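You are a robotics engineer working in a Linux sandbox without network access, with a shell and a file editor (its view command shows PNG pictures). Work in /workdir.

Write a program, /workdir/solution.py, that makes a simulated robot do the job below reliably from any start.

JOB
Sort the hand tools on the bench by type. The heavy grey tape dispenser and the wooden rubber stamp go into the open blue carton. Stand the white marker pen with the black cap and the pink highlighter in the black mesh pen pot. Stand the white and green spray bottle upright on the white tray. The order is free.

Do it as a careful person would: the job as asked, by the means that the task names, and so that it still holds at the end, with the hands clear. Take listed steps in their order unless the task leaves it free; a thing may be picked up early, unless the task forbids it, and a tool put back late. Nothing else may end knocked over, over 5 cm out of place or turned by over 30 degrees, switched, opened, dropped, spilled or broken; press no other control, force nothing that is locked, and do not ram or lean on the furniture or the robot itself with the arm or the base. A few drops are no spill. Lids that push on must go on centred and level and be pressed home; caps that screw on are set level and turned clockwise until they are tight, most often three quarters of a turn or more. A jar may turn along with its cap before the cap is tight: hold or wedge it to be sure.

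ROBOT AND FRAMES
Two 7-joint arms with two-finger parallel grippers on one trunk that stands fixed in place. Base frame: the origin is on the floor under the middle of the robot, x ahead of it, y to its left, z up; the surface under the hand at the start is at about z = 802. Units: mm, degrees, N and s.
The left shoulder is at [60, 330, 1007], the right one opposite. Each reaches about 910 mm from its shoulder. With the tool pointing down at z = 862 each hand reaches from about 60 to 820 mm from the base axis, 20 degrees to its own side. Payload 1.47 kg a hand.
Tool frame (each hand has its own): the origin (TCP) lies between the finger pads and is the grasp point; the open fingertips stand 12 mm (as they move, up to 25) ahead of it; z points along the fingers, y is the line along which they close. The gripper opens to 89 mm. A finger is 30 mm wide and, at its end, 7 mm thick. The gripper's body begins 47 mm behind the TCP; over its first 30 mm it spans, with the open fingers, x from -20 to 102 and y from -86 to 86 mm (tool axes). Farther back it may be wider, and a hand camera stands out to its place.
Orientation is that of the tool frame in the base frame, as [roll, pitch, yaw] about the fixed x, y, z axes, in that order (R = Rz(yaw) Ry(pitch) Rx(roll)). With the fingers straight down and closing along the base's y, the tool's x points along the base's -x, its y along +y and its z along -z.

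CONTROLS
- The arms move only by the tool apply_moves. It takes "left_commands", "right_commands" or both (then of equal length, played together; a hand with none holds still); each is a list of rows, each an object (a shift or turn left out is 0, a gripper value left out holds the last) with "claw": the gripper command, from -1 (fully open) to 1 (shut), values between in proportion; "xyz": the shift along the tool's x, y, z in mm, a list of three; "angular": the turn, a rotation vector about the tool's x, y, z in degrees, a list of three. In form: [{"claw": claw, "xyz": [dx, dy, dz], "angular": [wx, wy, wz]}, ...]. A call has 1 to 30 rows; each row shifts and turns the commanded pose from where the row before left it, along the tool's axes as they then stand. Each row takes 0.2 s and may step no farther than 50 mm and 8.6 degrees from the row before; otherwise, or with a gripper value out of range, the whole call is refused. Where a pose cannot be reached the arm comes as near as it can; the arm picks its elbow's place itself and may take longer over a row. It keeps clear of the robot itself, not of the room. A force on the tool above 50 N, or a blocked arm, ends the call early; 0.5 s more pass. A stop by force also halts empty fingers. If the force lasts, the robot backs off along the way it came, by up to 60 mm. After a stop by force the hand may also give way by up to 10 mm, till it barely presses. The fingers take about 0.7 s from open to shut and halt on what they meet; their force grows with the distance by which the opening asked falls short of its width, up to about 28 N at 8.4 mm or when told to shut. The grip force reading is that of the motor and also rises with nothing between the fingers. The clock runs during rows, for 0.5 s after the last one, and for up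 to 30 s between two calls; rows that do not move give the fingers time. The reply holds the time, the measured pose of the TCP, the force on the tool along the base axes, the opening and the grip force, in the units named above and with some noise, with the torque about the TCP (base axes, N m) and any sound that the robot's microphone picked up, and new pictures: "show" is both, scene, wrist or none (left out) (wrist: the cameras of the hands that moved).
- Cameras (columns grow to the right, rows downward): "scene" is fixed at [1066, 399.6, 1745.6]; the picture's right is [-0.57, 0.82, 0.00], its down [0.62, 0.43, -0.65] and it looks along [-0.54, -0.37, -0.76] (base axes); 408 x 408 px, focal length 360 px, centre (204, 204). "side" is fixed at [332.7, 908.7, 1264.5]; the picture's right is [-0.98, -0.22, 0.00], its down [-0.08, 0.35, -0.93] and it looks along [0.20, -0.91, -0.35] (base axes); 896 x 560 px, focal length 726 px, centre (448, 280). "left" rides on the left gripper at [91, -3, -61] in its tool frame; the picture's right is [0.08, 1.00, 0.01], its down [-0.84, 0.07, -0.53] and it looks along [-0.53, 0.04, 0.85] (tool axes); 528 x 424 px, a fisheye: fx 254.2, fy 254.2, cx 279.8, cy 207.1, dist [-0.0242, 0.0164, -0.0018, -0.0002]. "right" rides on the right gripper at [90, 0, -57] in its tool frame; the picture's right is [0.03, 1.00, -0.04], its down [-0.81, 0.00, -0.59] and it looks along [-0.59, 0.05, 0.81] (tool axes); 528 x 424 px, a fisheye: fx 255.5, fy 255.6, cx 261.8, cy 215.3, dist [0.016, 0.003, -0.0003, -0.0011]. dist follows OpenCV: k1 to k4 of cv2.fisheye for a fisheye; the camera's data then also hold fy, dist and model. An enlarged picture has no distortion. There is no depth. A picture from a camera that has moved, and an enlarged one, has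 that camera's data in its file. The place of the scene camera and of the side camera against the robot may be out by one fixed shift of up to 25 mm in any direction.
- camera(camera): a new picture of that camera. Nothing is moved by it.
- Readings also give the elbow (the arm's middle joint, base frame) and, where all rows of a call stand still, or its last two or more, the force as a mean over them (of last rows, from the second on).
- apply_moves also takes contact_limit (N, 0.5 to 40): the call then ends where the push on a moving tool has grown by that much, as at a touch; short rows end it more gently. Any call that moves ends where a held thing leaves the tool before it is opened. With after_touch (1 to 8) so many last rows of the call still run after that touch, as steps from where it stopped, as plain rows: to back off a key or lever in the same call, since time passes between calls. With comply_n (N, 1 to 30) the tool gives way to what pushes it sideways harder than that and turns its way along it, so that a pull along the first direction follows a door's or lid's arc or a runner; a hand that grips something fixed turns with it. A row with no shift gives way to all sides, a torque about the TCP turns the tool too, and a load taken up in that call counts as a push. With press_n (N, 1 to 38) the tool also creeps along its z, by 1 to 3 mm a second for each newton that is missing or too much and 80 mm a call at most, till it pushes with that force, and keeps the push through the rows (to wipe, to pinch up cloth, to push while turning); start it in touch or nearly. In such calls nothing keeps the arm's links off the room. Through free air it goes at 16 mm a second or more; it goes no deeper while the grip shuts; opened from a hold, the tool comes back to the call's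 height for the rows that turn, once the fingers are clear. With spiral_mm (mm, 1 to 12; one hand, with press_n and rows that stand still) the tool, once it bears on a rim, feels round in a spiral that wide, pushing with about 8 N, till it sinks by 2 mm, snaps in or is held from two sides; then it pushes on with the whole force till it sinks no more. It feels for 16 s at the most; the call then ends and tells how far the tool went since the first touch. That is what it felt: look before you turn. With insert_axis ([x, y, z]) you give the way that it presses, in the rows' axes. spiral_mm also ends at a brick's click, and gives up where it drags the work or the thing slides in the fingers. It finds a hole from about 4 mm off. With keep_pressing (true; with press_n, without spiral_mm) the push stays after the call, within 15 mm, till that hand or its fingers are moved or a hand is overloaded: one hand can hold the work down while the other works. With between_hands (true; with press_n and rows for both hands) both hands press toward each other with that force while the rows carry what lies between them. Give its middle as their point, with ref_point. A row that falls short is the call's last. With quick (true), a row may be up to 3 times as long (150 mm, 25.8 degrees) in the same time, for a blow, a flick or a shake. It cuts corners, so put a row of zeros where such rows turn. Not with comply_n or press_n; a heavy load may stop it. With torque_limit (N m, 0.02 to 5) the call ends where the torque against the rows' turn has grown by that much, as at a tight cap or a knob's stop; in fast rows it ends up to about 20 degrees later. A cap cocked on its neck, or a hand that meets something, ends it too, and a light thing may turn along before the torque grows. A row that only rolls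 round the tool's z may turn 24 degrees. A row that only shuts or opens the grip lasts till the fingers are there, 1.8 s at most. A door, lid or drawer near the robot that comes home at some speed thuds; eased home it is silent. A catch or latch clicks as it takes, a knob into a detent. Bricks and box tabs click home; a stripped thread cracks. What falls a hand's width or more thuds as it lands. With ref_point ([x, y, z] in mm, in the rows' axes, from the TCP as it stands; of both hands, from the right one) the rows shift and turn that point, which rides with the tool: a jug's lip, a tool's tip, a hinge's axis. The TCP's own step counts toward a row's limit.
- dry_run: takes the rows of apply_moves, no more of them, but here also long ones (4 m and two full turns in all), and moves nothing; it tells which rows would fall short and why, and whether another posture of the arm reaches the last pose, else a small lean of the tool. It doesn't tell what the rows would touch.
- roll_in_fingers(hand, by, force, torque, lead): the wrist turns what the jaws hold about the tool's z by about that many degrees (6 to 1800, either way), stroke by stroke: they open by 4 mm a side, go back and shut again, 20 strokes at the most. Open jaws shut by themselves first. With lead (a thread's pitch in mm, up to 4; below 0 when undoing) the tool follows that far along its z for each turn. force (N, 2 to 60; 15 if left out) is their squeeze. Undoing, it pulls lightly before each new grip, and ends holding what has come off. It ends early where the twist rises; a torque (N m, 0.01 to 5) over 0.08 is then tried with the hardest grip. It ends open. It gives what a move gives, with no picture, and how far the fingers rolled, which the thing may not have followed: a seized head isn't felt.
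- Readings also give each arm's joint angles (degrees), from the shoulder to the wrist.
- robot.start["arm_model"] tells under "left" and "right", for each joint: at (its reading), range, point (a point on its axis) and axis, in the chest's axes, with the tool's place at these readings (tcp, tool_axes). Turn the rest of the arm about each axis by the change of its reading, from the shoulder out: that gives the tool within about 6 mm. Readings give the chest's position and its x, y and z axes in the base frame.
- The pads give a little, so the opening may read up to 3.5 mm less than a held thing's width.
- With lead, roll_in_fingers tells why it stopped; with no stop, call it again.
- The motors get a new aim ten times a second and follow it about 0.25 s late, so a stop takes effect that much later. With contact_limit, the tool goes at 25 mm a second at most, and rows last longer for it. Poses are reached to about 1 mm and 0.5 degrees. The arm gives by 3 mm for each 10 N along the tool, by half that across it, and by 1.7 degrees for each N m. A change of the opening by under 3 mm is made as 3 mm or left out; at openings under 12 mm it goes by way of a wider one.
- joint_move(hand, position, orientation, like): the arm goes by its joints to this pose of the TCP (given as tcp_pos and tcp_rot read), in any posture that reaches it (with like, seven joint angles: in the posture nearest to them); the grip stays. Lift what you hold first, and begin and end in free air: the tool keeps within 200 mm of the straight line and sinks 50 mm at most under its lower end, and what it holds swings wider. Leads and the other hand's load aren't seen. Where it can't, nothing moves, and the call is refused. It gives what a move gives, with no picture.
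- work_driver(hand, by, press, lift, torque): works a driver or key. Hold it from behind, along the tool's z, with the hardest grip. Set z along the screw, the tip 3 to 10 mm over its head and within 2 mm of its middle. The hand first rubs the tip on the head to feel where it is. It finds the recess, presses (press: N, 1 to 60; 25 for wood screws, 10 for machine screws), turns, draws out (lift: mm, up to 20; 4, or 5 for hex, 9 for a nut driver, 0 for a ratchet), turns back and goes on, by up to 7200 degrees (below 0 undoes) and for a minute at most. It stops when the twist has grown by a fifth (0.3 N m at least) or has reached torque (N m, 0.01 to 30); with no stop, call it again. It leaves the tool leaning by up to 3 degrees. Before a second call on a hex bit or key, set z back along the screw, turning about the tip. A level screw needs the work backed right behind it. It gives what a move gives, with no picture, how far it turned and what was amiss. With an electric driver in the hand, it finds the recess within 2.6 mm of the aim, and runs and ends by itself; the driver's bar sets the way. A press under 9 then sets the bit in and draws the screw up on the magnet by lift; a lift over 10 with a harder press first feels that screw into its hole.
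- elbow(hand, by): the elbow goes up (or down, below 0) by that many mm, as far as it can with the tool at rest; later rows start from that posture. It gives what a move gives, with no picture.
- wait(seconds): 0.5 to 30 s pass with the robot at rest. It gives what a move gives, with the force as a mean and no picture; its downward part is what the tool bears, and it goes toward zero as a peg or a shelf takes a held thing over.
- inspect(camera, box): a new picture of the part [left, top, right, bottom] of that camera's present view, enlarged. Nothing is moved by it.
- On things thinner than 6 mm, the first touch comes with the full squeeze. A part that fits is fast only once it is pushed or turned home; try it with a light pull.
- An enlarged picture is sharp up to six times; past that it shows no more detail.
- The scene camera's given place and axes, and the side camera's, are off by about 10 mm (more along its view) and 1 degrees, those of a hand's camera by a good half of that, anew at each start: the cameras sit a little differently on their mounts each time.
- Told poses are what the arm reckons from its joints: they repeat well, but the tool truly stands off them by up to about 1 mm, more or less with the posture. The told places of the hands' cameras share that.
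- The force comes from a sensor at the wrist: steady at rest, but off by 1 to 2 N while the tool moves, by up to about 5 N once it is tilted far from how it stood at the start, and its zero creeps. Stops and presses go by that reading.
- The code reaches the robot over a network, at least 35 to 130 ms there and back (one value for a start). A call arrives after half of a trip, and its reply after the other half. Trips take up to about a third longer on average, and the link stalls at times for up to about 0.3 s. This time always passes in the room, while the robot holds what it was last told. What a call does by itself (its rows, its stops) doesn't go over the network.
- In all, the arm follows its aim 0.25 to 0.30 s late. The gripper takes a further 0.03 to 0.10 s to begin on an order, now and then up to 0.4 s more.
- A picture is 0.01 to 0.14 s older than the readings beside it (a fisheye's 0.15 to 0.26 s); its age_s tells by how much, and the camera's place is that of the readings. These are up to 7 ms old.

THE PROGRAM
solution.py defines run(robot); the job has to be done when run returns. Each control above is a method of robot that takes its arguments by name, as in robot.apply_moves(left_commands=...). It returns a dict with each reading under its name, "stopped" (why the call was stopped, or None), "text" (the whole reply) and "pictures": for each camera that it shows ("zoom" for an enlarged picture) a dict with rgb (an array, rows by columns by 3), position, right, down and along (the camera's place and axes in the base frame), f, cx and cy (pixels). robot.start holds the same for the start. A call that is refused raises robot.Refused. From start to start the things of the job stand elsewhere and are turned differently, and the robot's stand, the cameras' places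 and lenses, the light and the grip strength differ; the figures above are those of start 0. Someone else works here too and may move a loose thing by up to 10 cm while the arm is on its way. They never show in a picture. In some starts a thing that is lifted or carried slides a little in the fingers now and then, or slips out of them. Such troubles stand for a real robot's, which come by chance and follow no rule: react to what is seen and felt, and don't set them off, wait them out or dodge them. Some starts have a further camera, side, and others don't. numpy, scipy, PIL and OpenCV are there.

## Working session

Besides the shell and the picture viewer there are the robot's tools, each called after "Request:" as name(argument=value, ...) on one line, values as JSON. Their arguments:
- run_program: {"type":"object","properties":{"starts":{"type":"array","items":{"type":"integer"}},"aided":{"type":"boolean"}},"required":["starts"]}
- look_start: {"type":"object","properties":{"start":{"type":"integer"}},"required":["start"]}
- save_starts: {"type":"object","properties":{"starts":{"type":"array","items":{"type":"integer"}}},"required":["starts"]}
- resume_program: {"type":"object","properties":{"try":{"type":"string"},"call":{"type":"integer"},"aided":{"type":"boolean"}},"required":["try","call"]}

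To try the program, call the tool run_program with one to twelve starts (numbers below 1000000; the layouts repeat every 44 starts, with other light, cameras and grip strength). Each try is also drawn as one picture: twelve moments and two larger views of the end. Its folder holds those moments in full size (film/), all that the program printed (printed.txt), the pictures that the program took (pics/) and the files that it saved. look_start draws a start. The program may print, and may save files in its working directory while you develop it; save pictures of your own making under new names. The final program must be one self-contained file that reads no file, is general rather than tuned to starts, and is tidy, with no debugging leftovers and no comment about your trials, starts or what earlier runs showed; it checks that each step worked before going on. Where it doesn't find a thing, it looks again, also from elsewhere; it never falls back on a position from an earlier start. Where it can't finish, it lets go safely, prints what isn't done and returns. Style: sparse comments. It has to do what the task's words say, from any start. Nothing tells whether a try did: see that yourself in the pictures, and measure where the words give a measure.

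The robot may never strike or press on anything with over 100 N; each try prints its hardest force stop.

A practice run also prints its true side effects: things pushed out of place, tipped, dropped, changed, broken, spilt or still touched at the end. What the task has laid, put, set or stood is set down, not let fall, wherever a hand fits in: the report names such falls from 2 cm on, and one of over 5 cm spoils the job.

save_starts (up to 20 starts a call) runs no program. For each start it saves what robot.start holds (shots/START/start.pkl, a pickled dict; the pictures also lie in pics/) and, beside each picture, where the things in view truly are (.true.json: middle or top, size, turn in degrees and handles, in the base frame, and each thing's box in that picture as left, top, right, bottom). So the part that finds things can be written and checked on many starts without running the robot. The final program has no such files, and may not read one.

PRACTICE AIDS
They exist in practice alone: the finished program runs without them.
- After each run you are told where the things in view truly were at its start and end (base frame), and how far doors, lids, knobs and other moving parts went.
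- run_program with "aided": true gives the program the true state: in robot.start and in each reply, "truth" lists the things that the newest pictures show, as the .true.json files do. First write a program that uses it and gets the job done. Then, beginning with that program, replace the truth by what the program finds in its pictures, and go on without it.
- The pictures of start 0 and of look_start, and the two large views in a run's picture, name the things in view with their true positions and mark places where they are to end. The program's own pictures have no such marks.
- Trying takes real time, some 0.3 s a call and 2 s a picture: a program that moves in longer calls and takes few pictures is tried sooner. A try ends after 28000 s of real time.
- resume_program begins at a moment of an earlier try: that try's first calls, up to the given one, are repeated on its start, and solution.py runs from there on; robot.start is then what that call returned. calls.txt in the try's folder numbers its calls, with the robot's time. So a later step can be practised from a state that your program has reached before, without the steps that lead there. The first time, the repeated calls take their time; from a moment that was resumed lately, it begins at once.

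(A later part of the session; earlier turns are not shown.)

View /workdir/dev/a.png

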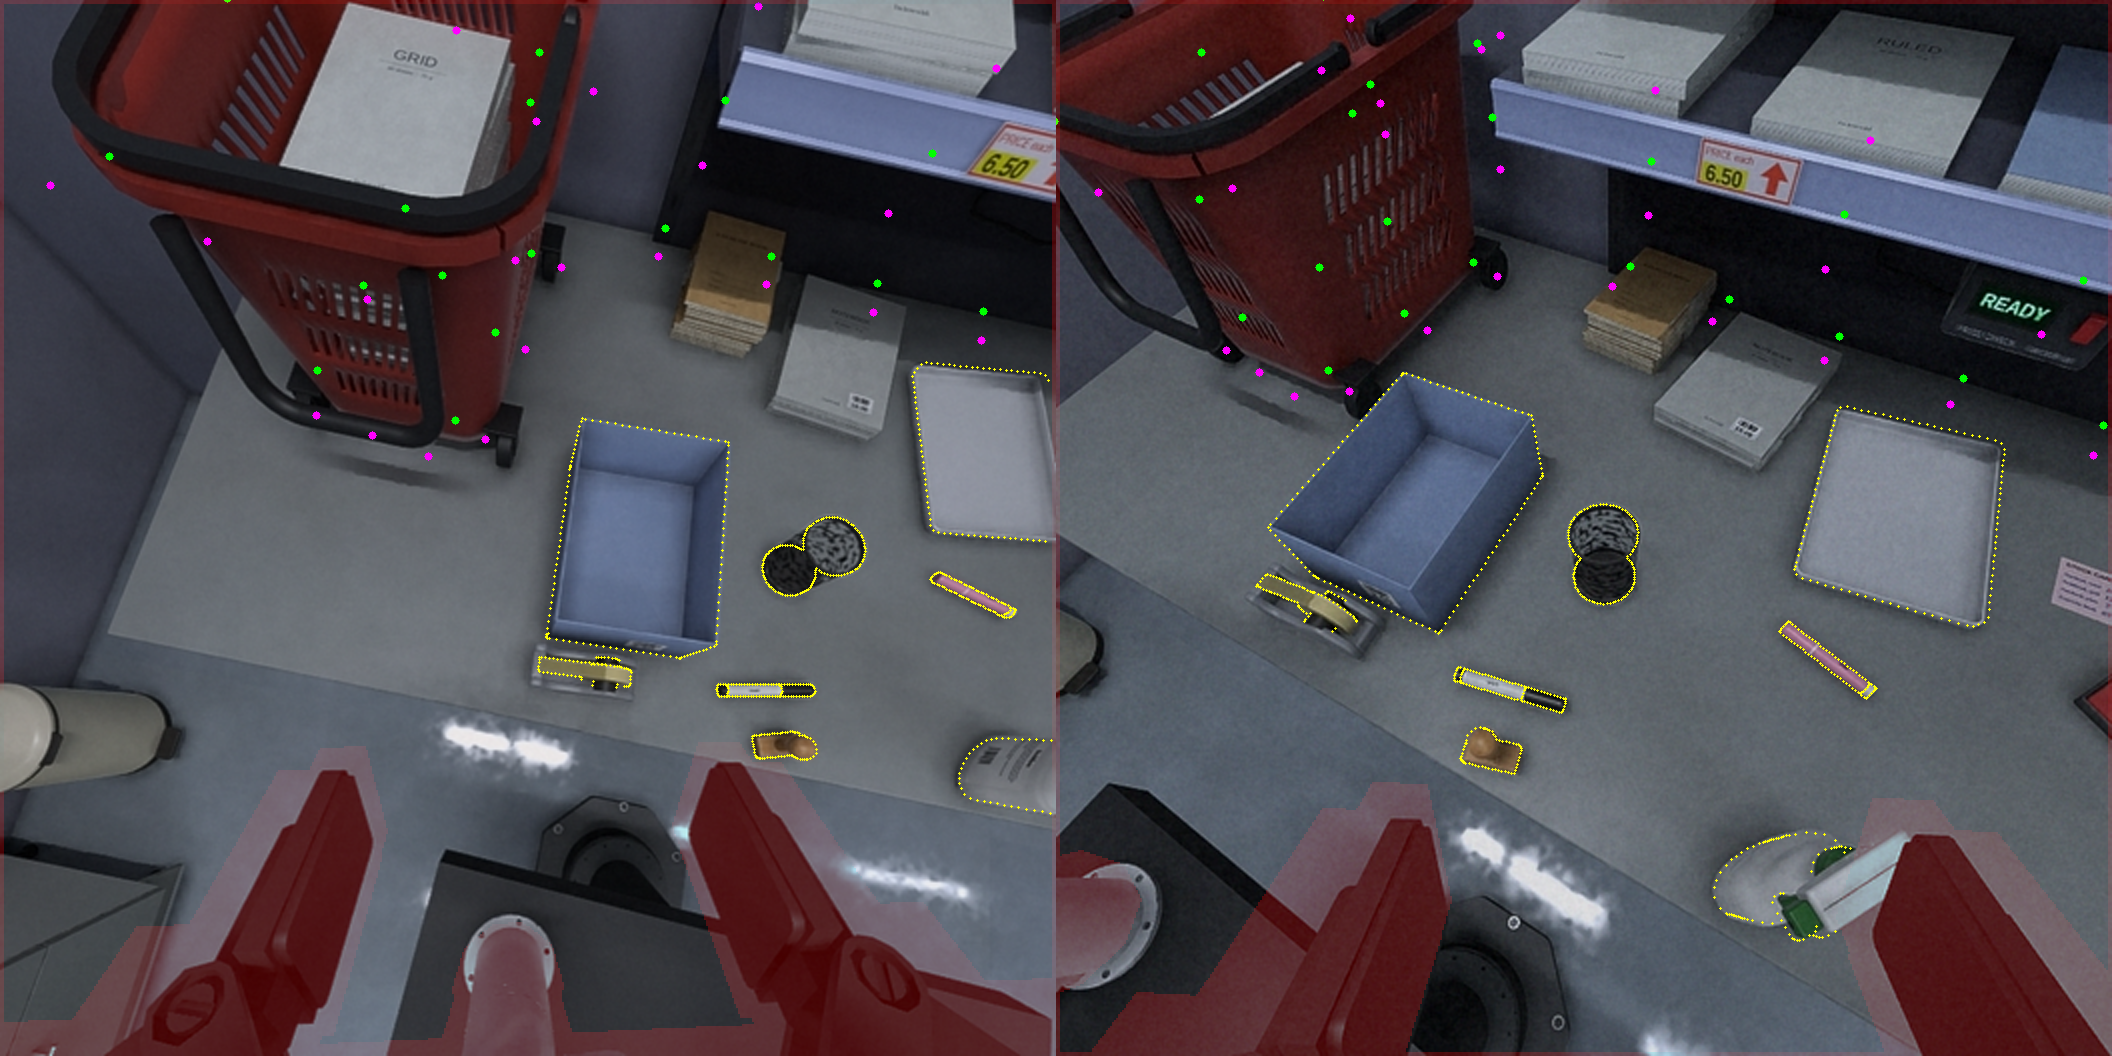

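```bash
cd /workdir; ls; ls dev dev/src runs; wc -l dev/src/*; cat dev/src/a_geometry.py dev/src/b_shapes.py
```

```text
dev
pics
runs
shots
solution.py
start0
dev:
a.png
b.png
base0.py
c1.py
c2.py
c3.py
c4.py
c5.py
c6.py
c7.py
c8.py
hv.py
sc0.png
sc1.png
sc2.png
src
t1.py
tr.py
v5.pkl
w10.pkl
w24.pkl
w25.pkl
w9.pkl

dev/src:
a_geometry.py
b_shapes.py
c_vision.py
d_arm.py

runs:
004_start0
005_start0
006_start10
006_start14
006_start24
006_start25
006_start33
006_start9
  180 dev/src/a_geometry.py
  149 dev/src/b_shapes.py
  272 dev/src/c_vision.py
  137 dev/src/d_arm.py
  738 total
"""Sort the bench: dispenser and stamp into the carton, pens into the pot, bottle onto the tray.

Poses are 4 x 4 matrices, or stacks of them, in the base frame; units are mm, degrees and N.
"""
from dataclasses import dataclass, field
from itertools import combinations, product

import cv2
import numpy as np
from numpy.linalg import inv, norm
from scipy.spatial import ConvexHull
from scipy.spatial.transform import Rotation

X, Y, Z = np.eye(3)


# ---------------------------------------------------------------- geometry

def unit(v):
    return v / (norm(v, axis=-1, keepdims=True) + 1e-12)


def ramp(x, zero, one):
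    return np.clip((x - zero) / (one - zero), 0, 1)


def grid(*axes):
    return [a.ravel() for a in np.meshgrid(*axes, indexing="ij")]


def pose(rotation=np.eye(3), position=(0, 0, 0)):
    position = np.asarray(position, float)
    frame = np.zeros(np.broadcast_shapes(rotation.shape[:-2], position.shape[:-1]) + (4, 4))
    frame[..., :3, :3], frame[..., :3, 3], frame[..., 3, 3] = rotation, position, 1
    return frame


def shift(x=0, y=0, z=0):
    return pose(position=np.stack(np.broadcast_arrays(x, y, z), -1))


def rotate(vector):
    vector = np.asarray(vector, float)
    matrices = Rotation.from_rotvec(vector.reshape(-1, 3), degrees=True).as_matrix()
    return pose(matrices.reshape(vector.shape + (3,)))


def turn(axis, angle):
    return rotate(np.asarray(angle)[..., None] * axis)


def rotation_vector(frame):
    vectors = Rotation.from_matrix(frame[..., :3, :3].reshape(-1, 3, 3)).as_rotvec(degrees=True)
    return vectors.reshape(frame.shape[:-2] + (3,))


def origin(frame):
    return frame[..., :3, 3]


def carry(frame, points):
    return points @ frame[..., :3, :3].swapaxes(-1, -2) + frame[..., None, :3, 3]


def apart(a, b):
    """Distance and angle between poses."""
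    return norm(origin(a) - origin(b), axis=-1), norm(rotation_vector(inv(a) @ b), axis=-1)


def blend(a, b, share, turned=None):
    share = np.asarray(share, float)[..., None]
    turned = share if turned is None else np.asarray(turned, float)[..., None]
    rotation = (a @ rotate(rotation_vector(inv(a) @ b) * turned))[..., :3, :3]
    return pose(rotation, origin(a) + share * (origin(b) - origin(a)))


def heading(v):
    return np.degrees(np.arctan2(v[..., 1], v[..., 0]))


def tool_pose(position, azimuth, tilt):
    """The fingers lean from straight down toward the azimuth, with the camera on that side."""
    return pose(position=position) @ turn(Z, azimuth) @ turn(Y, -tilt) @ turn(X, 180)


def lattice(xs, ys, zs):
    return np.stack(grid(xs, ys, zs), -1).astype(float)


def oval(a, b, z, count=16):
    angle = np.arange(count) * 2 * np.pi / count
    return np.stack([a * np.cos(angle), b * np.sin(angle), np.full(count, z)], -1)


def loft(*rings):
    return np.vstack([oval(*ring) for ring in rings])


def rod(x0, x1, radius):
    return loft((radius, radius, x0), (radius, radius, x1))[:, [2, 0, 1]]


def wheel(x, z, radius, half):
    return loft((radius, radius, -half, 20), (radius, radius, half, 20))[:, [0, 2, 1]] + [x, 0, z]


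def slab(half, *outline):
    return np.array([(x, y, z) for x, z in outline for y in (-half, half)], float)


def rounded(a, b, radius, z):
    corner = oval(radius, radius, z, 16)[1::2]
    return corner + np.sign(corner) * [a - radius, b - radius, 0]


def border(a, b, z):
    along = np.array([-0.8, 0, 0.8])
    return np.vstack([lattice(a * along, (-b, b), z), lattice((-a, a), b * along, z)])


class Block:
    """An upright box, possibly with round corners or hollow, for keeping distances."""

    def __init__(self, xs, ys, zs, radius=0, wall=0):
        spans = np.array([xs, ys, zs], float)
        self.centre, self.half = spans.mean(1), abs(spans[:, 1] - spans[:, 0]) / 2
        self.corners, self.radius, self.wall = lattice(xs, ys, zs), radius, wall

    def distance(self, points):
        x, y, z = (abs(points - self.centre) - self.half + [self.radius, self.radius, 0]).T
        flat = np.hypot(x.clip(0), y.clip(0)) + np.maximum(x, y).clip(None, 0) - self.radius
        if self.wall:
            flat = abs(flat + self.wall / 2) - self.wall / 2
        return np.hypot(flat.clip(0), z.clip(0)) + np.maximum(flat, z).clip(None, 0)

    def balls(self, largest=14):
        """Rows of x, y, z and radius that fill the box."""
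        radius = min(self.half.min(), largest)
        inner = self.half - radius
        counts = np.ceil(2 * inner / max(1.7 * radius, 9) - 0.25).astype(int) + 1
        centres = lattice(*[np.linspace(-h, h, n) if n > 1 else 0 for h, n in zip(inner, counts)])
        return np.c_[centres + self.centre, np.full(len(centres), radius)]


class Part:
    """A convex piece of one colour, with samples along its edges."""

    def __init__(self, colour, points, spacing=5):
        hull = ConvexHull(points)
        self.colour, self.corners = colour, points[hull.vertices]
        self.planes = np.unique(hull.equations.round(5), axis=0)
        samples = []
        for face, neighbours in enumerate(hull.neighbors):
            for k, other in enumerate(neighbours):
                normals = hull.equations[[face, other], :3]
                if face < other and normals[0] @ normals[1] < 0.9999:
                    a, b = points[np.delete(hull.simplices[face], k)]
                    n = max(1, round(norm(b - a) / spacing))
                    samples += [(a + (b - a) * (i + 0.5) / n, (b - a) / n, *normals) for i in range(n)]
        self.samples = np.array(samples).swapaxes(0, 1)

    def outline(self, eye):
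        """Points of the silhouette, their outward normals and the lengths they stand for."""
        points, steps, first, second = self.samples
        sight = unit(points - eye)
        keep = ((first * sight).sum(1) < 0) != ((second * sight).sum(1) < 0)
        across = np.cross(steps[keep], sight[keep])
        outward = np.sign((across * (points[keep] - self.corners.mean(0))).sum(1))
        return points[keep], unit(across) * outward[:, None], norm(across, axis=1)

    def crossing(self, eye, points):
        """The share of the way from the eye to each point at which the ray enters; inf if never."""
        height = self.planes[:, :3] @ eye + self.planes[:, 3]
        rate = (points - eye) @ self.planes[:, :3].T + 1e-9
        share = -height / rate
        enter = np.where(rate < 0, share, 0).max(1)
        leave = np.where(rate > 0, share, np.inf).min(1)
        return np.where(enter < leave, enter, np.inf)


# ---------------------------------------------------------------- the things

@dataclass
class Grip:
    """Where to hold a thing: across `axis` if it is round, else closing along `axis`."""
    point: tuple
    axis: np.ndarray
    width: float
    depths: tuple
    tilts: tuple
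    round: bool = False
    cost: float = 0


@dataclass(eq=False)
class Thing:
    """Probes are (colour, points); a leading '-' asks for any other colour."""
    name: str
    parts: list
    probes: list
    blocks: list
    step: float = 5
    grips: tuple = ()
    rests: list = field(default_factory=lambda: [np.eye(4)])
    floor: float = 0
    opaque: bool = True
    pose: np.ndarray = None

    def __post_init__(self):
        self.corners = np.vstack([piece.corners for piece in self.parts or self.blocks])
        self.middle = (self.corners.min(0) + self.corners.max(0)) / 2
        self.radius = norm(self.corners - self.middle, axis=1).max()

    def centre(self, frame=None):
        return carry(self.pose if frame is None else frame, self.middle[None])[..., 0, :]

    def foot(self, frame=None):
        frame = self.pose if frame is None else frame
        return (frame[..., 2, :3] @ self.corners.T).min(-1) + frame[..., 2, 3]

    def resting(self, frame, level):
        return shift(z=level - self.foot(frame)) @ frame

    def balls(self):
        return np.vstack([block.balls() for block in self.blocks])

    def moved(self, before):
        return norm(carry(self.pose, self.corners) - carry(before, self.corners), axis=1).max()


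def pen(name, half, radius, bands, probes):
    grips = [Grip((end * (half - 19), 0, 0), X, 2 * radius, (radius - 1,), (0, 40), round=True) for end in (-1, 1)]
    return Thing(name, [Part(colour, rod(a, b, radius), 4) for colour, a, b in bands], probes,
                 [Block((-half, half), (-radius, radius), (-radius, radius))], 5, grips)


def catalogue():
    dispenser = Thing(
        "tape dispenser",
        [Part("tape", wheel(26.5, 39.5, 32.5, 9.5)), Part("dark", wheel(26.5, 39.5, 16, 22)),
         Part("tape", slab(9.5, (20, 71.3), (-66, 56), (-66, 55.5))),
         Part(None, slab(29, (-75, 0), (75, 0), (72, 28), (-75, 32))),
         Part(None, slab(28, (-75, 0), (-50, 0), (-50, 35), (-62, 54), (-74, 54))),
         *[Part(None, slab(5.5, (-30, 30), (72, 28), (35, 52)) + [0, y, 0]) for y in (-23, 23)]],
        [("tape", lattice((26, 42, 10), 0, 62)), ("tape", np.array([(-15, 0, 65), (-35, 0, 61), (-57, 0, 57)])),
         ("dark", lattice(24, (-16, 16), 52)), ("-tape", lattice((-50, -20, 30), (-22, 22), 64)),
         ("-tape", lattice((-78, 72), 0, 60))],
        [Block((-75, 75), (-29, 29), (0, 45)), Block((-75, -55), (-29, 29), (40, 60)),
         Block((-2, 56), (-22, 22), (40, 60)), Block((-20, 44), (-10, 10), (52, 72))],
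        grips=[Grip((0, 0, 30), Y, 58, (20, 14), (0, 35))],
        rests=[np.eye(4), turn(X, 90), turn(X, -90)])
    stamp = Thing(
        "rubber stamp",
        [Part("wood", np.vstack([rounded(31, 15.5, 3, 4), rounded(30.5, 15, 3, 18.5)]), 4),
         Part("wood", loft((8.5, 8.5, 18), (7, 7, 36)), 4),
         Part("wood", loft((7, 7, 35), (13, 13, 50), (15.7, 15.7, 60), (13.8, 13.8, 70), (8, 8, 75), (1, 1, 78)), 4)],
        [("wood", lattice(0, 0, (62, 70, 50, 35))), ("wood", lattice((-24, 24), (-7, 7), 15)),
         ("-wood", oval(27, 27, 66, 8)), ("-wood", border(42, 27, 16))],
        [Block((-31, 31), (-16, 16), (0, 19)), Block((-16, 16), (-16, 16), (19, 78), 16)],
        grips=[Grip((0, 0, 60), Z, 31, (22,), (0, 50), round=True)],
        rests=[np.eye(4), turn(X, 90), turn(Y, 110)])
    bottle = Thing(
        "spray bottle",
        [Part("pale", loft((47, 24, 0), (53, 29, 8), (53, 29, 105), (47, 28, 120), (35, 23, 140)), 8),
         Part("pale", loft((35, 23, 139), (25, 20.5, 160), (15, 15, 183)), 6),
         Part("pale", loft((14, 14, 182), (14, 14, 210))),
         Part("green", loft((16.5, 16.5, 209), (16.5, 16.5, 227))), Part("green", loft((11, 11, 226), (11, 11, 240))),
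         Part("pale", slab(12.5, (-46, 249), (-46, 269), (22, 269), (32, 262), (40, 232), (34, 227), (16, 239))),
         Part("green", lattice((-58, -46), (-8, 8), (252, 268)), 4),
         Part("green", slab(7, (-42, 248), (-32, 246), (-39, 202), (-46, 202), (-47, 222)))],
        [("green", lattice((0, -8), 0, 218)), ("green", lattice(-52, 0, 260)), ("green", lattice(-42, 0, (210, 228))),
         ("white", lattice((-32, -5, 22), 0, 264)), ("pale", lattice((-30, 0, 30), 0, 125)),
         ("-green", lattice((-80, 60), 0, (220, 260)))],
        [Block((-53, 53), (-29, 29), (0, 130), 25), Block((-35, 35), (-24, 24), (130, 180), 20),
         Block((-17, 17), (-17, 17), (180, 228), 17), Block((-58, 40), (-13, 13), (230, 270)),
         Block((-47, -33), (-7, 7), (202, 240))],
        grips=[Grip((0, 0, 253), Y, 26, (16, 10), (0, 90))],
        rests=[np.eye(4), turn(X, 90), turn(X, -90)])
    highlighter = pen(
        "highlighter", 61, 8.2, [("white", -61, -53), ("pink", -53, 61)],
        [("pink", lattice((0, -15, -32, -47), 0, 2)), ("pink", lattice((28, 42, 55), 0, 2)),
         ("pale", lattice(-58, 0, 2)), ("-pink", lattice((-40, 0, 40), (-19, 19), 2)),
         ("-pink", lattice((-63, 70), 0, 2))])
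    marker = pen(
        "marker pen", 67.5, 8.7, [("dark", -67.5, -59.5), ("white", -59.5, 19), ("dark", 19, 67.5)],
        [("dark", lattice((43, 26, 60), 0, 0)), ("white", lattice((-52, -40, -3, 12), 0, 3)),
         ("-dark", lattice((30, 55), (-20, 20), 4)), ("-white", lattice((-64, 25), 0, 0))])
    carton = Thing(
        "carton",
        [Part("blue", lattice(xs, ys, zs), 10) for xs, ys, zs in (
            ((-100, -98), (-140, 140), (0, 110)), ((98, 100), (-140, 140), (0, 110)),
            ((-100, 100), (-140, -138), (0, 110)), ((-100, 100), (138, 140), (0, 110)),
            ((-100, 100), (-140, 140), (0, 1)))],
        [("blue", border(88, 128, 105)), ("blue", border(88, 128, 10)), ("-blue", border(116, 156, 112))],
        [Block((-100, 100), (-140, 140), (0, 110), wall=3)], 12, floor=2)
    pot = Thing(
        "pen pot",
        [Part("dark", loft((40, 40, 92, 32), (40, 40, 98, 32))), Part("dark", loft((40, 40, 0, 32), (40, 40, 6, 32)))],
        [("dark", np.vstack([[(0, 0, 3)], oval(30, 30, 3, 6)])), ("dark", oval(37, 37, 94, 12)),
         ("-dark", oval(51, 51, 98, 8)), ("-dark", oval(54, 54, 0, 8))],
        [Block((-40, 40), (-40, 40), (0, 98), 40, wall=4)], floor=3, opaque=False)
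    tray = Thing(
        "tray",
        [Part("white", np.vstack([rounded(147, 110, 12, 0), rounded(150, 113, 14, 15)]), 10)],
        [("white", lattice((0, -70, 70), (0, -50, 50), 5)), ("white", border(130, 93, 10)),
         ("-white", border(166, 129, 10))],
        [Block((-150, 150), (-113, 113), (0, 16), 14, wall=7)], 12, floor=3, opaque=False)
    rail = np.array([0, -200, 200, -400, 400, -580, 580])
    shelf = Thing(
        "shelf", [],
        [("blue", lattice(0, rail, 322)), ("blue", lattice(0, rail, 600)),
         ("-blue", lattice(0, rail, (275, 375))), ("-blue", lattice(0, (-660, 660), 322)),
         ("dark", lattice(320, rail[:5], 0)), ("-dark", lattice(255, rail[:5], 0))],
        [Block((-15, 400), (-640, 640), (295, 900)), Block((10, 400), (-130, 130), (195, 300)),
         Block((270, 400), (-700, 1300), (0, 900)), Block((-310, 300), (-700, -430), (0, 130))], 12)
    basket = Thing(
        "basket", [],
        [("red", lattice((-165, 0, 165), (-110, 110), 50)), ("red", lattice((-215, 0, 215), (-155, 155), 310)),
         ("-red", lattice((-170, 0, 170), -160, 40)), ("-red", lattice((-200, 0, 200), -215, 330)),
         ("-red", lattice(-225, (-90, 0, 90), 35)), ("-red", lattice(-290, (-130, 0, 130), 340))],
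        [Block((-275, 275), (-203, 203), (170, 385), 70), Block((-240, 240), (-180, 180), (0, 170)),
         Block((-325, -250), (-115, 115), (150, 350))], 16)
    return shelf, basket, carton, tray, pot, bottle, dispenser, stamp, highlighter, marker


BENCH_HEIGHT = 800
BENCH_FROM_SHELF = Block((-595, 280), (-620, 1250), (-1000, 1000))
```

```bash
cd /workdir; cat dev/src/c_vision.py dev/src/d_arm.py
```

```text
# ---------------------------------------------------------------- vision

# Memberships by log lightness, log red/green and log blue/green, all relative to the bench.
COLOURS = {
    "dark": lambda light, r, b: ramp(light, -0.45, -0.8) * ramp(np.hypot(r, b), 0.35, 0.2),
    "white": lambda light, r, b: ramp(light, 0.05, 0.28) * ramp(np.hypot(r, b), 0.16, 0.09),
    "pale": lambda light, r, b: ramp(light, -0.6, 0.1) * ramp(np.hypot(r, b), 0.2, 0.1),
    "pink": lambda light, r, b: ramp(r, 0.15, 0.28) * ramp(r, 0.75, 0.6) * ramp(b, -0.06, 0.02),
    "wood": lambda light, r, b: ramp(b, -0.15, -0.25) * ramp(r + 0.5 * b, -0.03, 0.04) * ramp(r, 0.65, 0.5),
    "tape": lambda light, r, b: ramp(b, -0.13, -0.24) * ramp(r + 0.5 * b, 0.04, -0.02) * ramp(r, -0.03, 0.03),
    "green": lambda light, r, b: ramp(r, -0.12, -0.35) * ramp(b, -0.1, -0.3),
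    "blue": lambda light, r, b: ramp(b - r, 0.11, 0.2) * ramp(r, 0.05, 0) * ramp(b, 0.03, 0.08),
    "red": lambda light, r, b: ramp(r, 0.4, 0.6),
}
ON_SURFACE = (30, 30, 1, 0.01, 0.01, 20)
ANY_HEIGHT = (30, 30, 15, 0.01, 0.01, 20)


class View:
    """An undistorted picture, with the robot's own body masked out."""

    def __init__(self, picture, hand, blocks, balls):
        self.rgb, self.hand, self.blocks, self.balls = picture["rgb"], hand, blocks, balls
        self.focal, self.middle = picture["f"], np.array([picture["cx"], picture["cy"]]) - 0.5
        self.told = camera_pose(picture)
        self.logs = np.log(cv2.GaussianBlur(self.rgb.astype(np.float32), (0, 0), 0.7) + 8)
        self.mount(np.eye(4))

    def mount(self, correction):
        self.frame = self.told @ correction
        self.eye, self.inward = origin(self.frame), inv(self.frame)
        self.clear = np.zeros(self.rgb.shape[:2], np.uint8)
        self.clear[2:-2, 2:-2] = 1
        outlines = list(self.blocks)
        for *centre, radius in self.balls:
            sight = unit(centre - self.eye)
            side = unit(np.cross(sight, self.frame[:3, 1]))
            outlines.append(centre + oval(radius, radius, 0, 10) @ [side, np.cross(sight, side), sight])
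        for corners in outlines:
            corners = corners[carry(self.inward, corners)[:, 2] > 8]
            if len(corners) > 2:
                hull = cv2.convexHull(self.project(corners).clip(-20000, 20000).astype(np.int32))
                cv2.fillConvexPoly(self.clear, hull, 0)

    def balance(self, grey):
        red, green, blue = cv2.split(self.logs - grey.astype(np.float32))
        self.tones = cv2.merge([(red + green + blue) / 3, red - green, blue - green])
        self.maps = {}

    def colour(self, name):
        if name not in self.maps:
            self.maps[name] = COLOURS[name](*cv2.split(self.tones))
        return self.maps[name]

    def project(self, points):
        local = points @ self.inward[:3, :3].T + self.inward[:3, 3]
        return local[..., :2] * (self.focal / np.maximum(local[..., 2:], 1e-3)) + self.middle

    def pixels(self, points):
        """Flat pixel indices of points, and whether each is in plain view."""
        height, width = self.clear.shape
        spot = (self.project(points) + 0.5).clip(0, (width - 1, height - 1)).astype(np.int32)
        index = spot[..., 1] * width + spot[..., 0]
        return index, self.clear.ravel()[index] > 0


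def camera_pose(picture):
    axes = np.array([picture["right"], picture["down"], picture["along"]]).T
    return pose(Rotation.from_matrix(axes).as_matrix(), picture["position"])


def bench_grey(views, points):
    """The commonest colour at these points."""
    logs = np.vstack([view.logs.reshape(-1, 3)[index[seen]] for view in views for index, seen in [view.pixels(points)]])
    grey = np.median(logs, 0)
    for _ in range(8):
        light = (logs - grey).mean(1, keepdims=True)
        weight = np.exp(-(light[:, 0] / 0.25) ** 2 - (norm(logs - grey - light, axis=1) / 0.05) ** 2)
        grey = weight @ logs / weight.sum()
    return grey


def feature_matches(views):
    """Rows of two view numbers, the two rays in camera axes and the feature's size."""
    sift = cv2.SIFT_create(nfeatures=1500, contrastThreshold=0.02, enable_precise_upscale=True)
    features, matches = {}, []
    for number, view in enumerate(views):
        grey = cv2.cvtColor(view.rgb, cv2.COLOR_RGB2GRAY)
        grey = cv2.convertScaleAbs(grey, alpha=min(2, 170 / max(np.percentile(grey, 90), 1)))
        spots, codes = sift.detectAndCompute(grey, cv2.erode(view.clear, np.ones((15, 15))))
        if len(spots) > 2:
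            rays = np.c_[(np.array([s.pt for s in spots]) - view.middle) / view.focal, np.ones(len(spots))]
            features[number] = unit(rays), unit(np.sqrt(codes)), np.array([s.size for s in spots])
    for i, j in combinations(features, 2):
        (rays_i, codes_i, size_i), (rays_j, codes_j, size_j) = features[i], features[j]
        base = origin(views[i].told) - origin(views[j].told)
        if norm(base) < 30:
            continue
        planes = unit(np.cross(rays_i @ views[i].told[:3, :3].T, base))
        likeness = (codes_i @ codes_j.T) * (abs(planes @ views[j].told[:3, :3] @ rays_j.T) < 0.06)
        own, nearest = np.arange(len(rays_i)), np.argsort(-likeness, 1)[:, :2]
        best, second = np.sqrt((2 - 2 * likeness[own[:, None], nearest]).clip(0)).T
        sure = (best < np.minimum(0.75 * second, 0.4)) & (likeness.argmax(0)[nearest[:, 0]] == own)
        matches += [(i, j, *rays_i[a], *rays_j[b], max(size_i[a], size_j[b]))
                    for a, b in zip(own[sure], nearest[sure, 0])]
    return np.unique(np.array(matches).reshape(-1, 9), axis=0)


def calibrate(views):
    """How each hand camera really sits on its mount, from features seen in several views."""
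    matches = feature_matches(views)
    first, second = matches[:, :2].astype(int).T
    told = np.array([view.told for view in views])
    hands = [int(view.hand == "right") for view in views]
    spread = np.repeat([[3.5, 0.45]] * 2 + [[0.4, 0.06]] * len(views), 3, axis=1)

    def corrections(x):
        x = x.reshape(-1, 6) * spread
        return pose(position=x[:, :3]) @ rotate(x[:, 3:])

    def errors(x):
        frames = corrections(x)
        frames = told @ frames[hands] @ frames[2:]
        a = np.einsum("nij,nj->ni", frames[first, :3, :3], matches[:, 2:5])
        b = np.einsum("nij,nj->ni", frames[second, :3, :3], matches[:, 5:8])
        base = origin(frames)[first] - origin(frames)[second]
        plane_a, plane_b = np.cross(base, a), np.cross(base, b)
        scale = np.hypot(norm(plane_a, axis=1), norm(plane_b, axis=1)) * np.hypot(1, matches[:, 8] / 6)
        return 300 * (plane_a * b).sum(1) / scale

    x, steps = np.zeros(spread.size), np.eye(spread.size)
    for tolerance in (4, 4, 2, 2, 1, 1, 0.5, 0.5, 0.3, 0.3, 0.3, 0.3):
        error = errors(x)
        slopes = np.array([(errors(x + 1e-3 * step) - error) / 1e-3 for step in steps])
        weight = 1 / (1 + (error / tolerance) ** 2) / max(tolerance, 0.4) ** 2
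        x -= np.linalg.solve(slopes * weight @ slopes.T + steps, slopes @ (weight * error) + x)
    return dict(zip(("left", "right"), corrections(x)))


def colour_share(views, colour, points):
    """How much the points have a colour in the views that show them, and in how many those are."""
    total = count = 0
    for view in views:
        index, seen = view.pixels(points)
        total, count = total + view.colour(colour).ravel()[index] * seen, count + seen
    return total / np.maximum(count, 1), count


def probe_score(thing, frames, views):
    score = np.ones(len(frames))
    for colour, points in thing.probes:
        alive = np.flatnonzero(score > 0.12 * score.max(initial=0))
        share, count = colour_share(views, colour.lstrip("-"), carry(frames[alive], points))
        share = np.where(count, 1 - share if colour[0] == "-" else share, 0.4)
        factor = np.zeros(len(frames))
        factor[alive] = 0.05 + 0.95 * share.mean(1)
        score *= factor
    return score ** (1 / len(thing.probes))


def guesses(thing, views, spots, rest, yaws):
    """Poses on the spots whose first probe point has the right colour."""
    colour, points = thing.probes[0]
    rest = thing.resting(rest, 0)
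    key = carry(rest, points[:1])[0]
    share, _ = colour_share(views, colour, spots + key[2] * Z)
    spots = spots[share > max(0.15, 0.35 * share.max(initial=0))]
    frames = pose(position=spots)[:, None] @ turn(Z, yaws) @ shift(-key[0], -key[1]) @ rest
    return frames.reshape(-1, 4, 4)


def best_guesses(thing, frames, views, count):
    score, chosen = probe_score(thing, frames, views), []
    ends = carry(frames, np.array([thing.corners.min(0), thing.corners.max(0)]))
    least = max(0.25, 0.75 * score.max(initial=0))
    while len(chosen) < count and score.max(initial=0) >= least:
        best = score.argmax()
        chosen.append(frames[best])
        score[norm(ends - ends[best], axis=2).max(1) < 5 * thing.step] = 0
    return chosen


def visible_outline(thing, frame, view, others):
    """Per colour: the outline points in plain view, their outward normals and lengths."""
    eye = carry(inv(frame), view.eye[None])[0]
    for colour in sorted({part.colour for part in thing.parts if part.colour}):
        pieces = [part.outline(eye) for part in thing.parts if part.colour == colour]
        points, normals, lengths = map(np.concatenate, zip(*pieces))
        nearly = 1 - 2.5 / norm(points - eye, axis=1)
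        keep = np.ones(len(points), bool)
        for part in thing.parts:
            keep &= part.crossing(eye, points - 0.3 * normals) > nearly - 0.02 * (part.colour == colour)
            if part.colour == colour:
                keep &= np.isinf(part.crossing(eye, points + 1.5 * normals))
        points, normals = carry(frame, points), normals @ frame[:3, :3].T
        keep &= view.pixels(points + 3 * normals)[1] & view.pixels(points - 3 * normals)[1]
        for other in others:
            back = inv(other.pose)
            for part in other.parts:
                keep[keep] = part.crossing(carry(back, view.eye[None])[0], carry(back, points[keep])) > nearly[keep]
        if keep.any():
            yield colour, points[keep], normals[keep], lengths[keep]


def find_edges(view, colour, points, normals, window):
    """For each outline point: how far out the picture's edge lies (mm), and how clear it is."""
    spots = view.project(points)
    across = view.project(points + normals) - spots
    step = max(0.5, 0.8 / np.median(norm(across, axis=1)))
    reach = int(2 * window / step) + 5
    offsets = np.arange(-reach, reach + 1) * step
    where = (spots[:, None] + offsets[:, None] * across[:, None]).astype(np.float32)
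    tones = cv2.remap(view.tones, where, None, cv2.INTER_LINEAR, borderMode=cv2.BORDER_REPLICATE)
    member = COLOURS[colour](*np.moveaxis(tones, -1, 0))
    tones = np.exp(tones[..., :1]) * np.dstack([np.ones_like(member), tones[..., 1:]])
    contrast = norm(tones[:, 3:-1] - tones[:, 1:-3], axis=2)
    inside, outside = member[:, :-4], member[:, 4:]
    clarity = contrast / (contrast + 0.08) * (0.25 + 0.75 * inside) * (1 - 0.4 * outside)
    peak = (contrast[:, 1:-1] >= contrast[:, :-2]) & (contrast[:, 1:-1] >= contrast[:, 2:])
    clarity, offsets = clarity[:, 1:-1] * peak, offsets[3:-3]
    rows, best = np.arange(len(points)), (clarity * np.exp(-0.5 * (offsets / (window + step)) ** 2)).argmax(1)
    before, here, after = (contrast[rows, best + k] for k in range(3))
    fraction = (0.5 * (after - before) / (2 * here - before - after + 1e-6)).clip(-0.5, 0.5)
    return offsets[best] + step * fraction, clarity[rows, best], step


def fit(thing, frame, views, others, spread=ON_SURFACE, pivot=None, windows=(8, 5, 3, 2, 1.5)):
    """Slide a thing's outline onto the edges in the views; returns the pose and its support, 0 to 1."""
    pivot = pose(position=thing.centre(frame)) if pivot is None else pivot
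    spread, local, x, support = np.array(spread, float), inv(pivot) @ frame, np.zeros(6), 0
    blockers = [[other for other in others if other.opaque and in_line(view.eye, thing, frame, other)] for view in views]
    for window in windows:
        rows = []
        for view, near in zip(views, blockers):
            for colour, points, normals, lengths in visible_outline(thing, frame, view, near):
                offsets, clarity, step = find_edges(view, colour, points, normals, window)
                normals = normals @ pivot[:3, :3]
                slopes = np.c_[normals, np.radians(np.cross(carry(inv(pivot), points), normals))] * spread
                noise = 0.4 + 0.3 * step + 0.001 * norm(points - view.eye, axis=1)
                rows.append(np.c_[slopes, offsets, clarity, lengths * (0.3 if colour == "pale" else 1), noise])
        if not rows:
            return frame, 0
        rows = np.vstack(rows)
        slopes, (offsets, clarity, lengths, noise), change = rows[:, :6], rows[:, 6:].T, np.zeros(6)
        for tolerance in (window, 0.7 * window, 0.5 * window, 0.4 * window):
            miss = (offsets - slopes @ change) / (tolerance + noise)
            weight = clarity ** 2 * lengths / 5 / noise ** 2 / (1 + miss ** 2) ** 2
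            change = np.linalg.solve(slopes.T * weight @ slopes + np.eye(6), slopes.T @ (weight * offsets) - x)
        x += change
        frame = pivot @ pose(position=(x * spread)[:3]) @ rotate((x * spread)[3:]) @ local
        close = abs(offsets - slopes @ change) < 1.5 * noise + 0.015 * thing.radius
        support = lengths @ (close * ramp(clarity, 0.15, 0.4)) / (lengths.sum() + 20)
    return frame, support


def in_line(eye, thing, frame, other):
    sight = thing.centre(frame) - eye
    share = np.clip((other.centre() - eye) @ sight / (sight @ sight), 0, 1)
    return norm(eye + share * sight - other.centre()) < other.radius + share * thing.radius


def best_fit(thing, frames, views, others, spread=ON_SURFACE, pivot=None):
    """The best of the fits that begin at these poses, and its score."""
    best, top = None, 0
    for frame in frames:
        frame, support = fit(thing, frame, views, others, spread, pivot)
        score = support * probe_score(thing, frame[None], views)[0]
        if score > top:
            best, top = frame, score
    return best, top


# ---------------------------------------------------------------- the arms

FULL_OPENING = 89
WRIST_BACK, WRIST_ASIDE, ARM_SPAN = 247, 76, 640


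class Setback(Exception):
    """A step did not work out."""


def fingertip(opening):
    """How far the fingertips stand ahead of the TCP."""
    return np.sqrt(55 ** 2 - (opening / 2 - 9) ** 2) - 30


def hand_blocks(opening):
    tip, half = fingertip(opening), opening / 2
    blocks = [Block((-27, 27), (-52, 52), (-100, -47)), Block((-38, 38), (-50, 50), (-190, -95)),
              Block((-60, -30), (-19, 19), (-126, -82)), Block((74, 116), (-19, 19), (-102, -60)),
              Block((35, 80), (-8, 8), (-125, -92))]
    for side in (-1, 1):
        blocks += [Block((-15, 15), (side * half, side * (half + 7)), (tip - 14, tip)),
                   Block((-16, 16), (side * half, side * (half + 13)), (tip - 41, tip - 8)),
                   Block((-15, 15), (side * (half + 2), side * (half + 22)), (tip - 60, tip - 40)),
                   Block((-15, 15), (side * half, side * (half + 36)), (tip - 72, tip - 52)),
                   Block((-12, 12), (side * (half + 20), side * (55 + 0.38 * opening)), (tip - 95, tip - 64))]
    return blocks


def hand_balls(opening):
    return np.vstack([block.balls(19) for block in hand_blocks(opening)])


def carry_balls(frames, balls):
    centres = carry(frames, balls[:, :3])
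    return np.concatenate([centres, np.broadcast_to(balls[:, 3:], centres.shape[:-1] + (1,))], -1)


class Arm:
    """One arm's readings and kinematics."""

    def __init__(self, start, name):
        model = start["arm_model"][name]
        chest = pose(np.array(start["chest axes"]).T, start["chest position"])
        self.name, self.side = name, 1 if name == "left" else -1
        self.zero, self.limits = np.array(model["at"]), np.array(model["range"]).T
        self.points = carry(chest, np.array(model["point"]))
        self.axes = unit(np.array(model["axis"])) @ chest[:3, :3].T
        self.skews = np.array([np.cross(np.eye(3), axis) for axis in self.axes])
        self.flange = chest @ pose(Rotation.from_matrix(np.array(model["tool_axes"]).T).as_matrix(), model["tcp"])
        self.shoulder = self.points[0]
        self.read(start)
        self.lens = start["pictures"][name]
        self.camera = inv(self.tool) @ camera_pose(self.lens)
        self.correction, self.grey = np.eye(4), None
        self.held = self.hold = None

    def read(self, reply):
        rotation = Rotation.from_euler("xyz", reply[self.name + "_tcp_rot"], degrees=True).as_matrix()
        self.tool = pose(rotation, reply[self.name + "_tcp_pos"])
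        self.joints = np.array(reply[self.name + "_joint angles"])
        self.opening = reply[self.name + "_grip_width"]
        self.force = np.array(reply[self.name + "_force"])

    def forward(self, joints):
        """Tool poses, joint points and joint axes for rows of joint angles."""
        angles = np.radians(joints - self.zero)[..., None, None]
        rotation, offset, points, axes = np.tile(np.eye(3), (len(joints), 1, 1)), 0, [], []
        for i, skew in enumerate(self.skews):
            points.append(rotation @ self.points[i] + offset)
            axes.append(rotation @ self.axes[i])
            rotation = rotation @ (np.eye(3) + np.sin(angles[:, i]) * skew + (1 - np.cos(angles[:, i])) * (skew @ skew))
            offset = points[-1] - rotation @ self.points[i]
        return pose(rotation, offset) @ self.flange, np.stack(points, 1), np.stack(axes, 1)

    def follow(self, joints, paths):
        """Joint angles along paths of tool poses, and each path's strain (inf if it can't be followed)."""
        joints, track, strain = np.broadcast_to(joints, (len(paths), 7)), [], np.zeros(len(paths))
        for goal in paths.swapaxes(0, 1):
            before = joints
            for _ in range(3):
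                tool, points, axes = self.forward(joints)
                twist = np.cross(tool[:, :3, :3], goal[:, :3, :3], axis=1).sum(2) / 2
                error = np.c_[origin(goal) - origin(tool), 300 * twist]
                slopes = np.concatenate([np.cross(axes, origin(tool)[:, None] - points), 300 * axes], 2)
                pull = np.linalg.solve(slopes.swapaxes(1, 2) @ slopes + 50 * np.eye(6), error[..., None])
                joints = (joints + np.degrees(slopes @ pull)[..., 0].clip(-25, 25)).clip(*self.limits)
            spare = np.minimum(joints - self.limits[0], self.limits[1] - joints).min(1)
            span = norm(points[:, 4] - self.shoulder, axis=1)
            jump = abs(joints - before).max(1)
            cost = 2 * ramp(spare, 20, 0) + ramp(span, ARM_SPAN - 30, ARM_SPAN) + 2 * ramp(jump, 18, 40)
            lost = (norm(error, axis=1) > 4) | (spare < 2) | (span > ARM_SPAN + 3) | (jump > 40)
            strain = np.maximum(strain, np.where(lost, np.inf, cost))
            track.append(joints)
        return np.stack(track, 1), strain

    def awkwardness(self, tools):
        """A quick cost of tool poses: inf out of reach, more the farther the hand is twisted."""
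        forward = tools[..., :3, 2]
        reach = origin(tools) - WRIST_BACK * forward - self.shoulder
        along = (reach * forward).sum(-1)
        span = np.hypot(along, norm(reach - along[..., None] * forward, axis=-1) - WRIST_ASIDE)
        twist = (1 - (unit(np.cross(reach, Z)) * tools[..., :3, 1]).sum(-1)) / 2
        return np.where((span > ARM_SPAN) | (span < 190), np.inf, twist ** 2 + ramp(span, ARM_SPAN - 40, ARM_SPAN))

    def link_balls(self, joints):
        _, points, axes = self.forward(joints.reshape(-1, 7))
        shoulder, elbow, wrist, knuckle = (points[:, i] for i in (0, 3, 4, 6))
        forearm = axes[:, 4] * ((elbow - wrist) * axes[:, 4]).sum(1, keepdims=True)
        balls = [(knuckle + k * axes[:, 6], 46) for k in (-30, 30)]
        balls += [(wrist + k * axes[:, 5], 52) for k in (-40, 40)]
        balls += [(wrist + k * forearm, 62) for k in (0.2, 0.4, 0.6, 0.8)]
        balls += [(shoulder + k * (elbow - shoulder), 85) for k in (0, 0.35, 0.7, 1)]
        balls += [(shoulder - k * Z, 70) for k in (100, 200)]
        balls = np.stack([np.c_[centre, np.full(len(centre), radius)] for centre, radius in balls], 1)
        return balls.reshape(joints.shape[:-1] + balls.shape[1:])

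    def perch(self, target=None):
        """A pose high and to the side, with the camera turned toward the target."""
        position = np.array([330, 420 * self.side, 1320])
        sight = (np.array([650, 200 * self.side, BENCH_HEIGHT]) if target is None else target) - position
        lean = np.degrees(np.arctan2(norm(sight[:2]), -sight[2]))
        return tool_pose(position, np.clip(heading(sight + 150 * X), -50, 50), np.clip(lean + 22, 35, 65))

    def rows(self, waypoints, stride, swing=8.0, gentle=False):
        """Rows for apply_moves that lead from the present pose through the waypoints."""
        frames = [self.tool]
        for goal in waypoints:
            distance, angle = apart(frames[-1], goal)
            if distance > 0.2 or angle > 0.2:
                count = int(np.ceil(max(distance / stride, angle / swing) * (1.5 if gentle else 1)))
                share = np.arange(1, count + 1) / count
                frames += list(blend(frames[-1], goal, share ** 2 * (3 - 2 * share) if gentle else share))
        steps = [inv(a) @ b for a, b in zip(frames, frames[1:])]
        return [{"xyz": origin(step).tolist(), "angular": rotation_vector(step).tolist()} for step in steps]
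```

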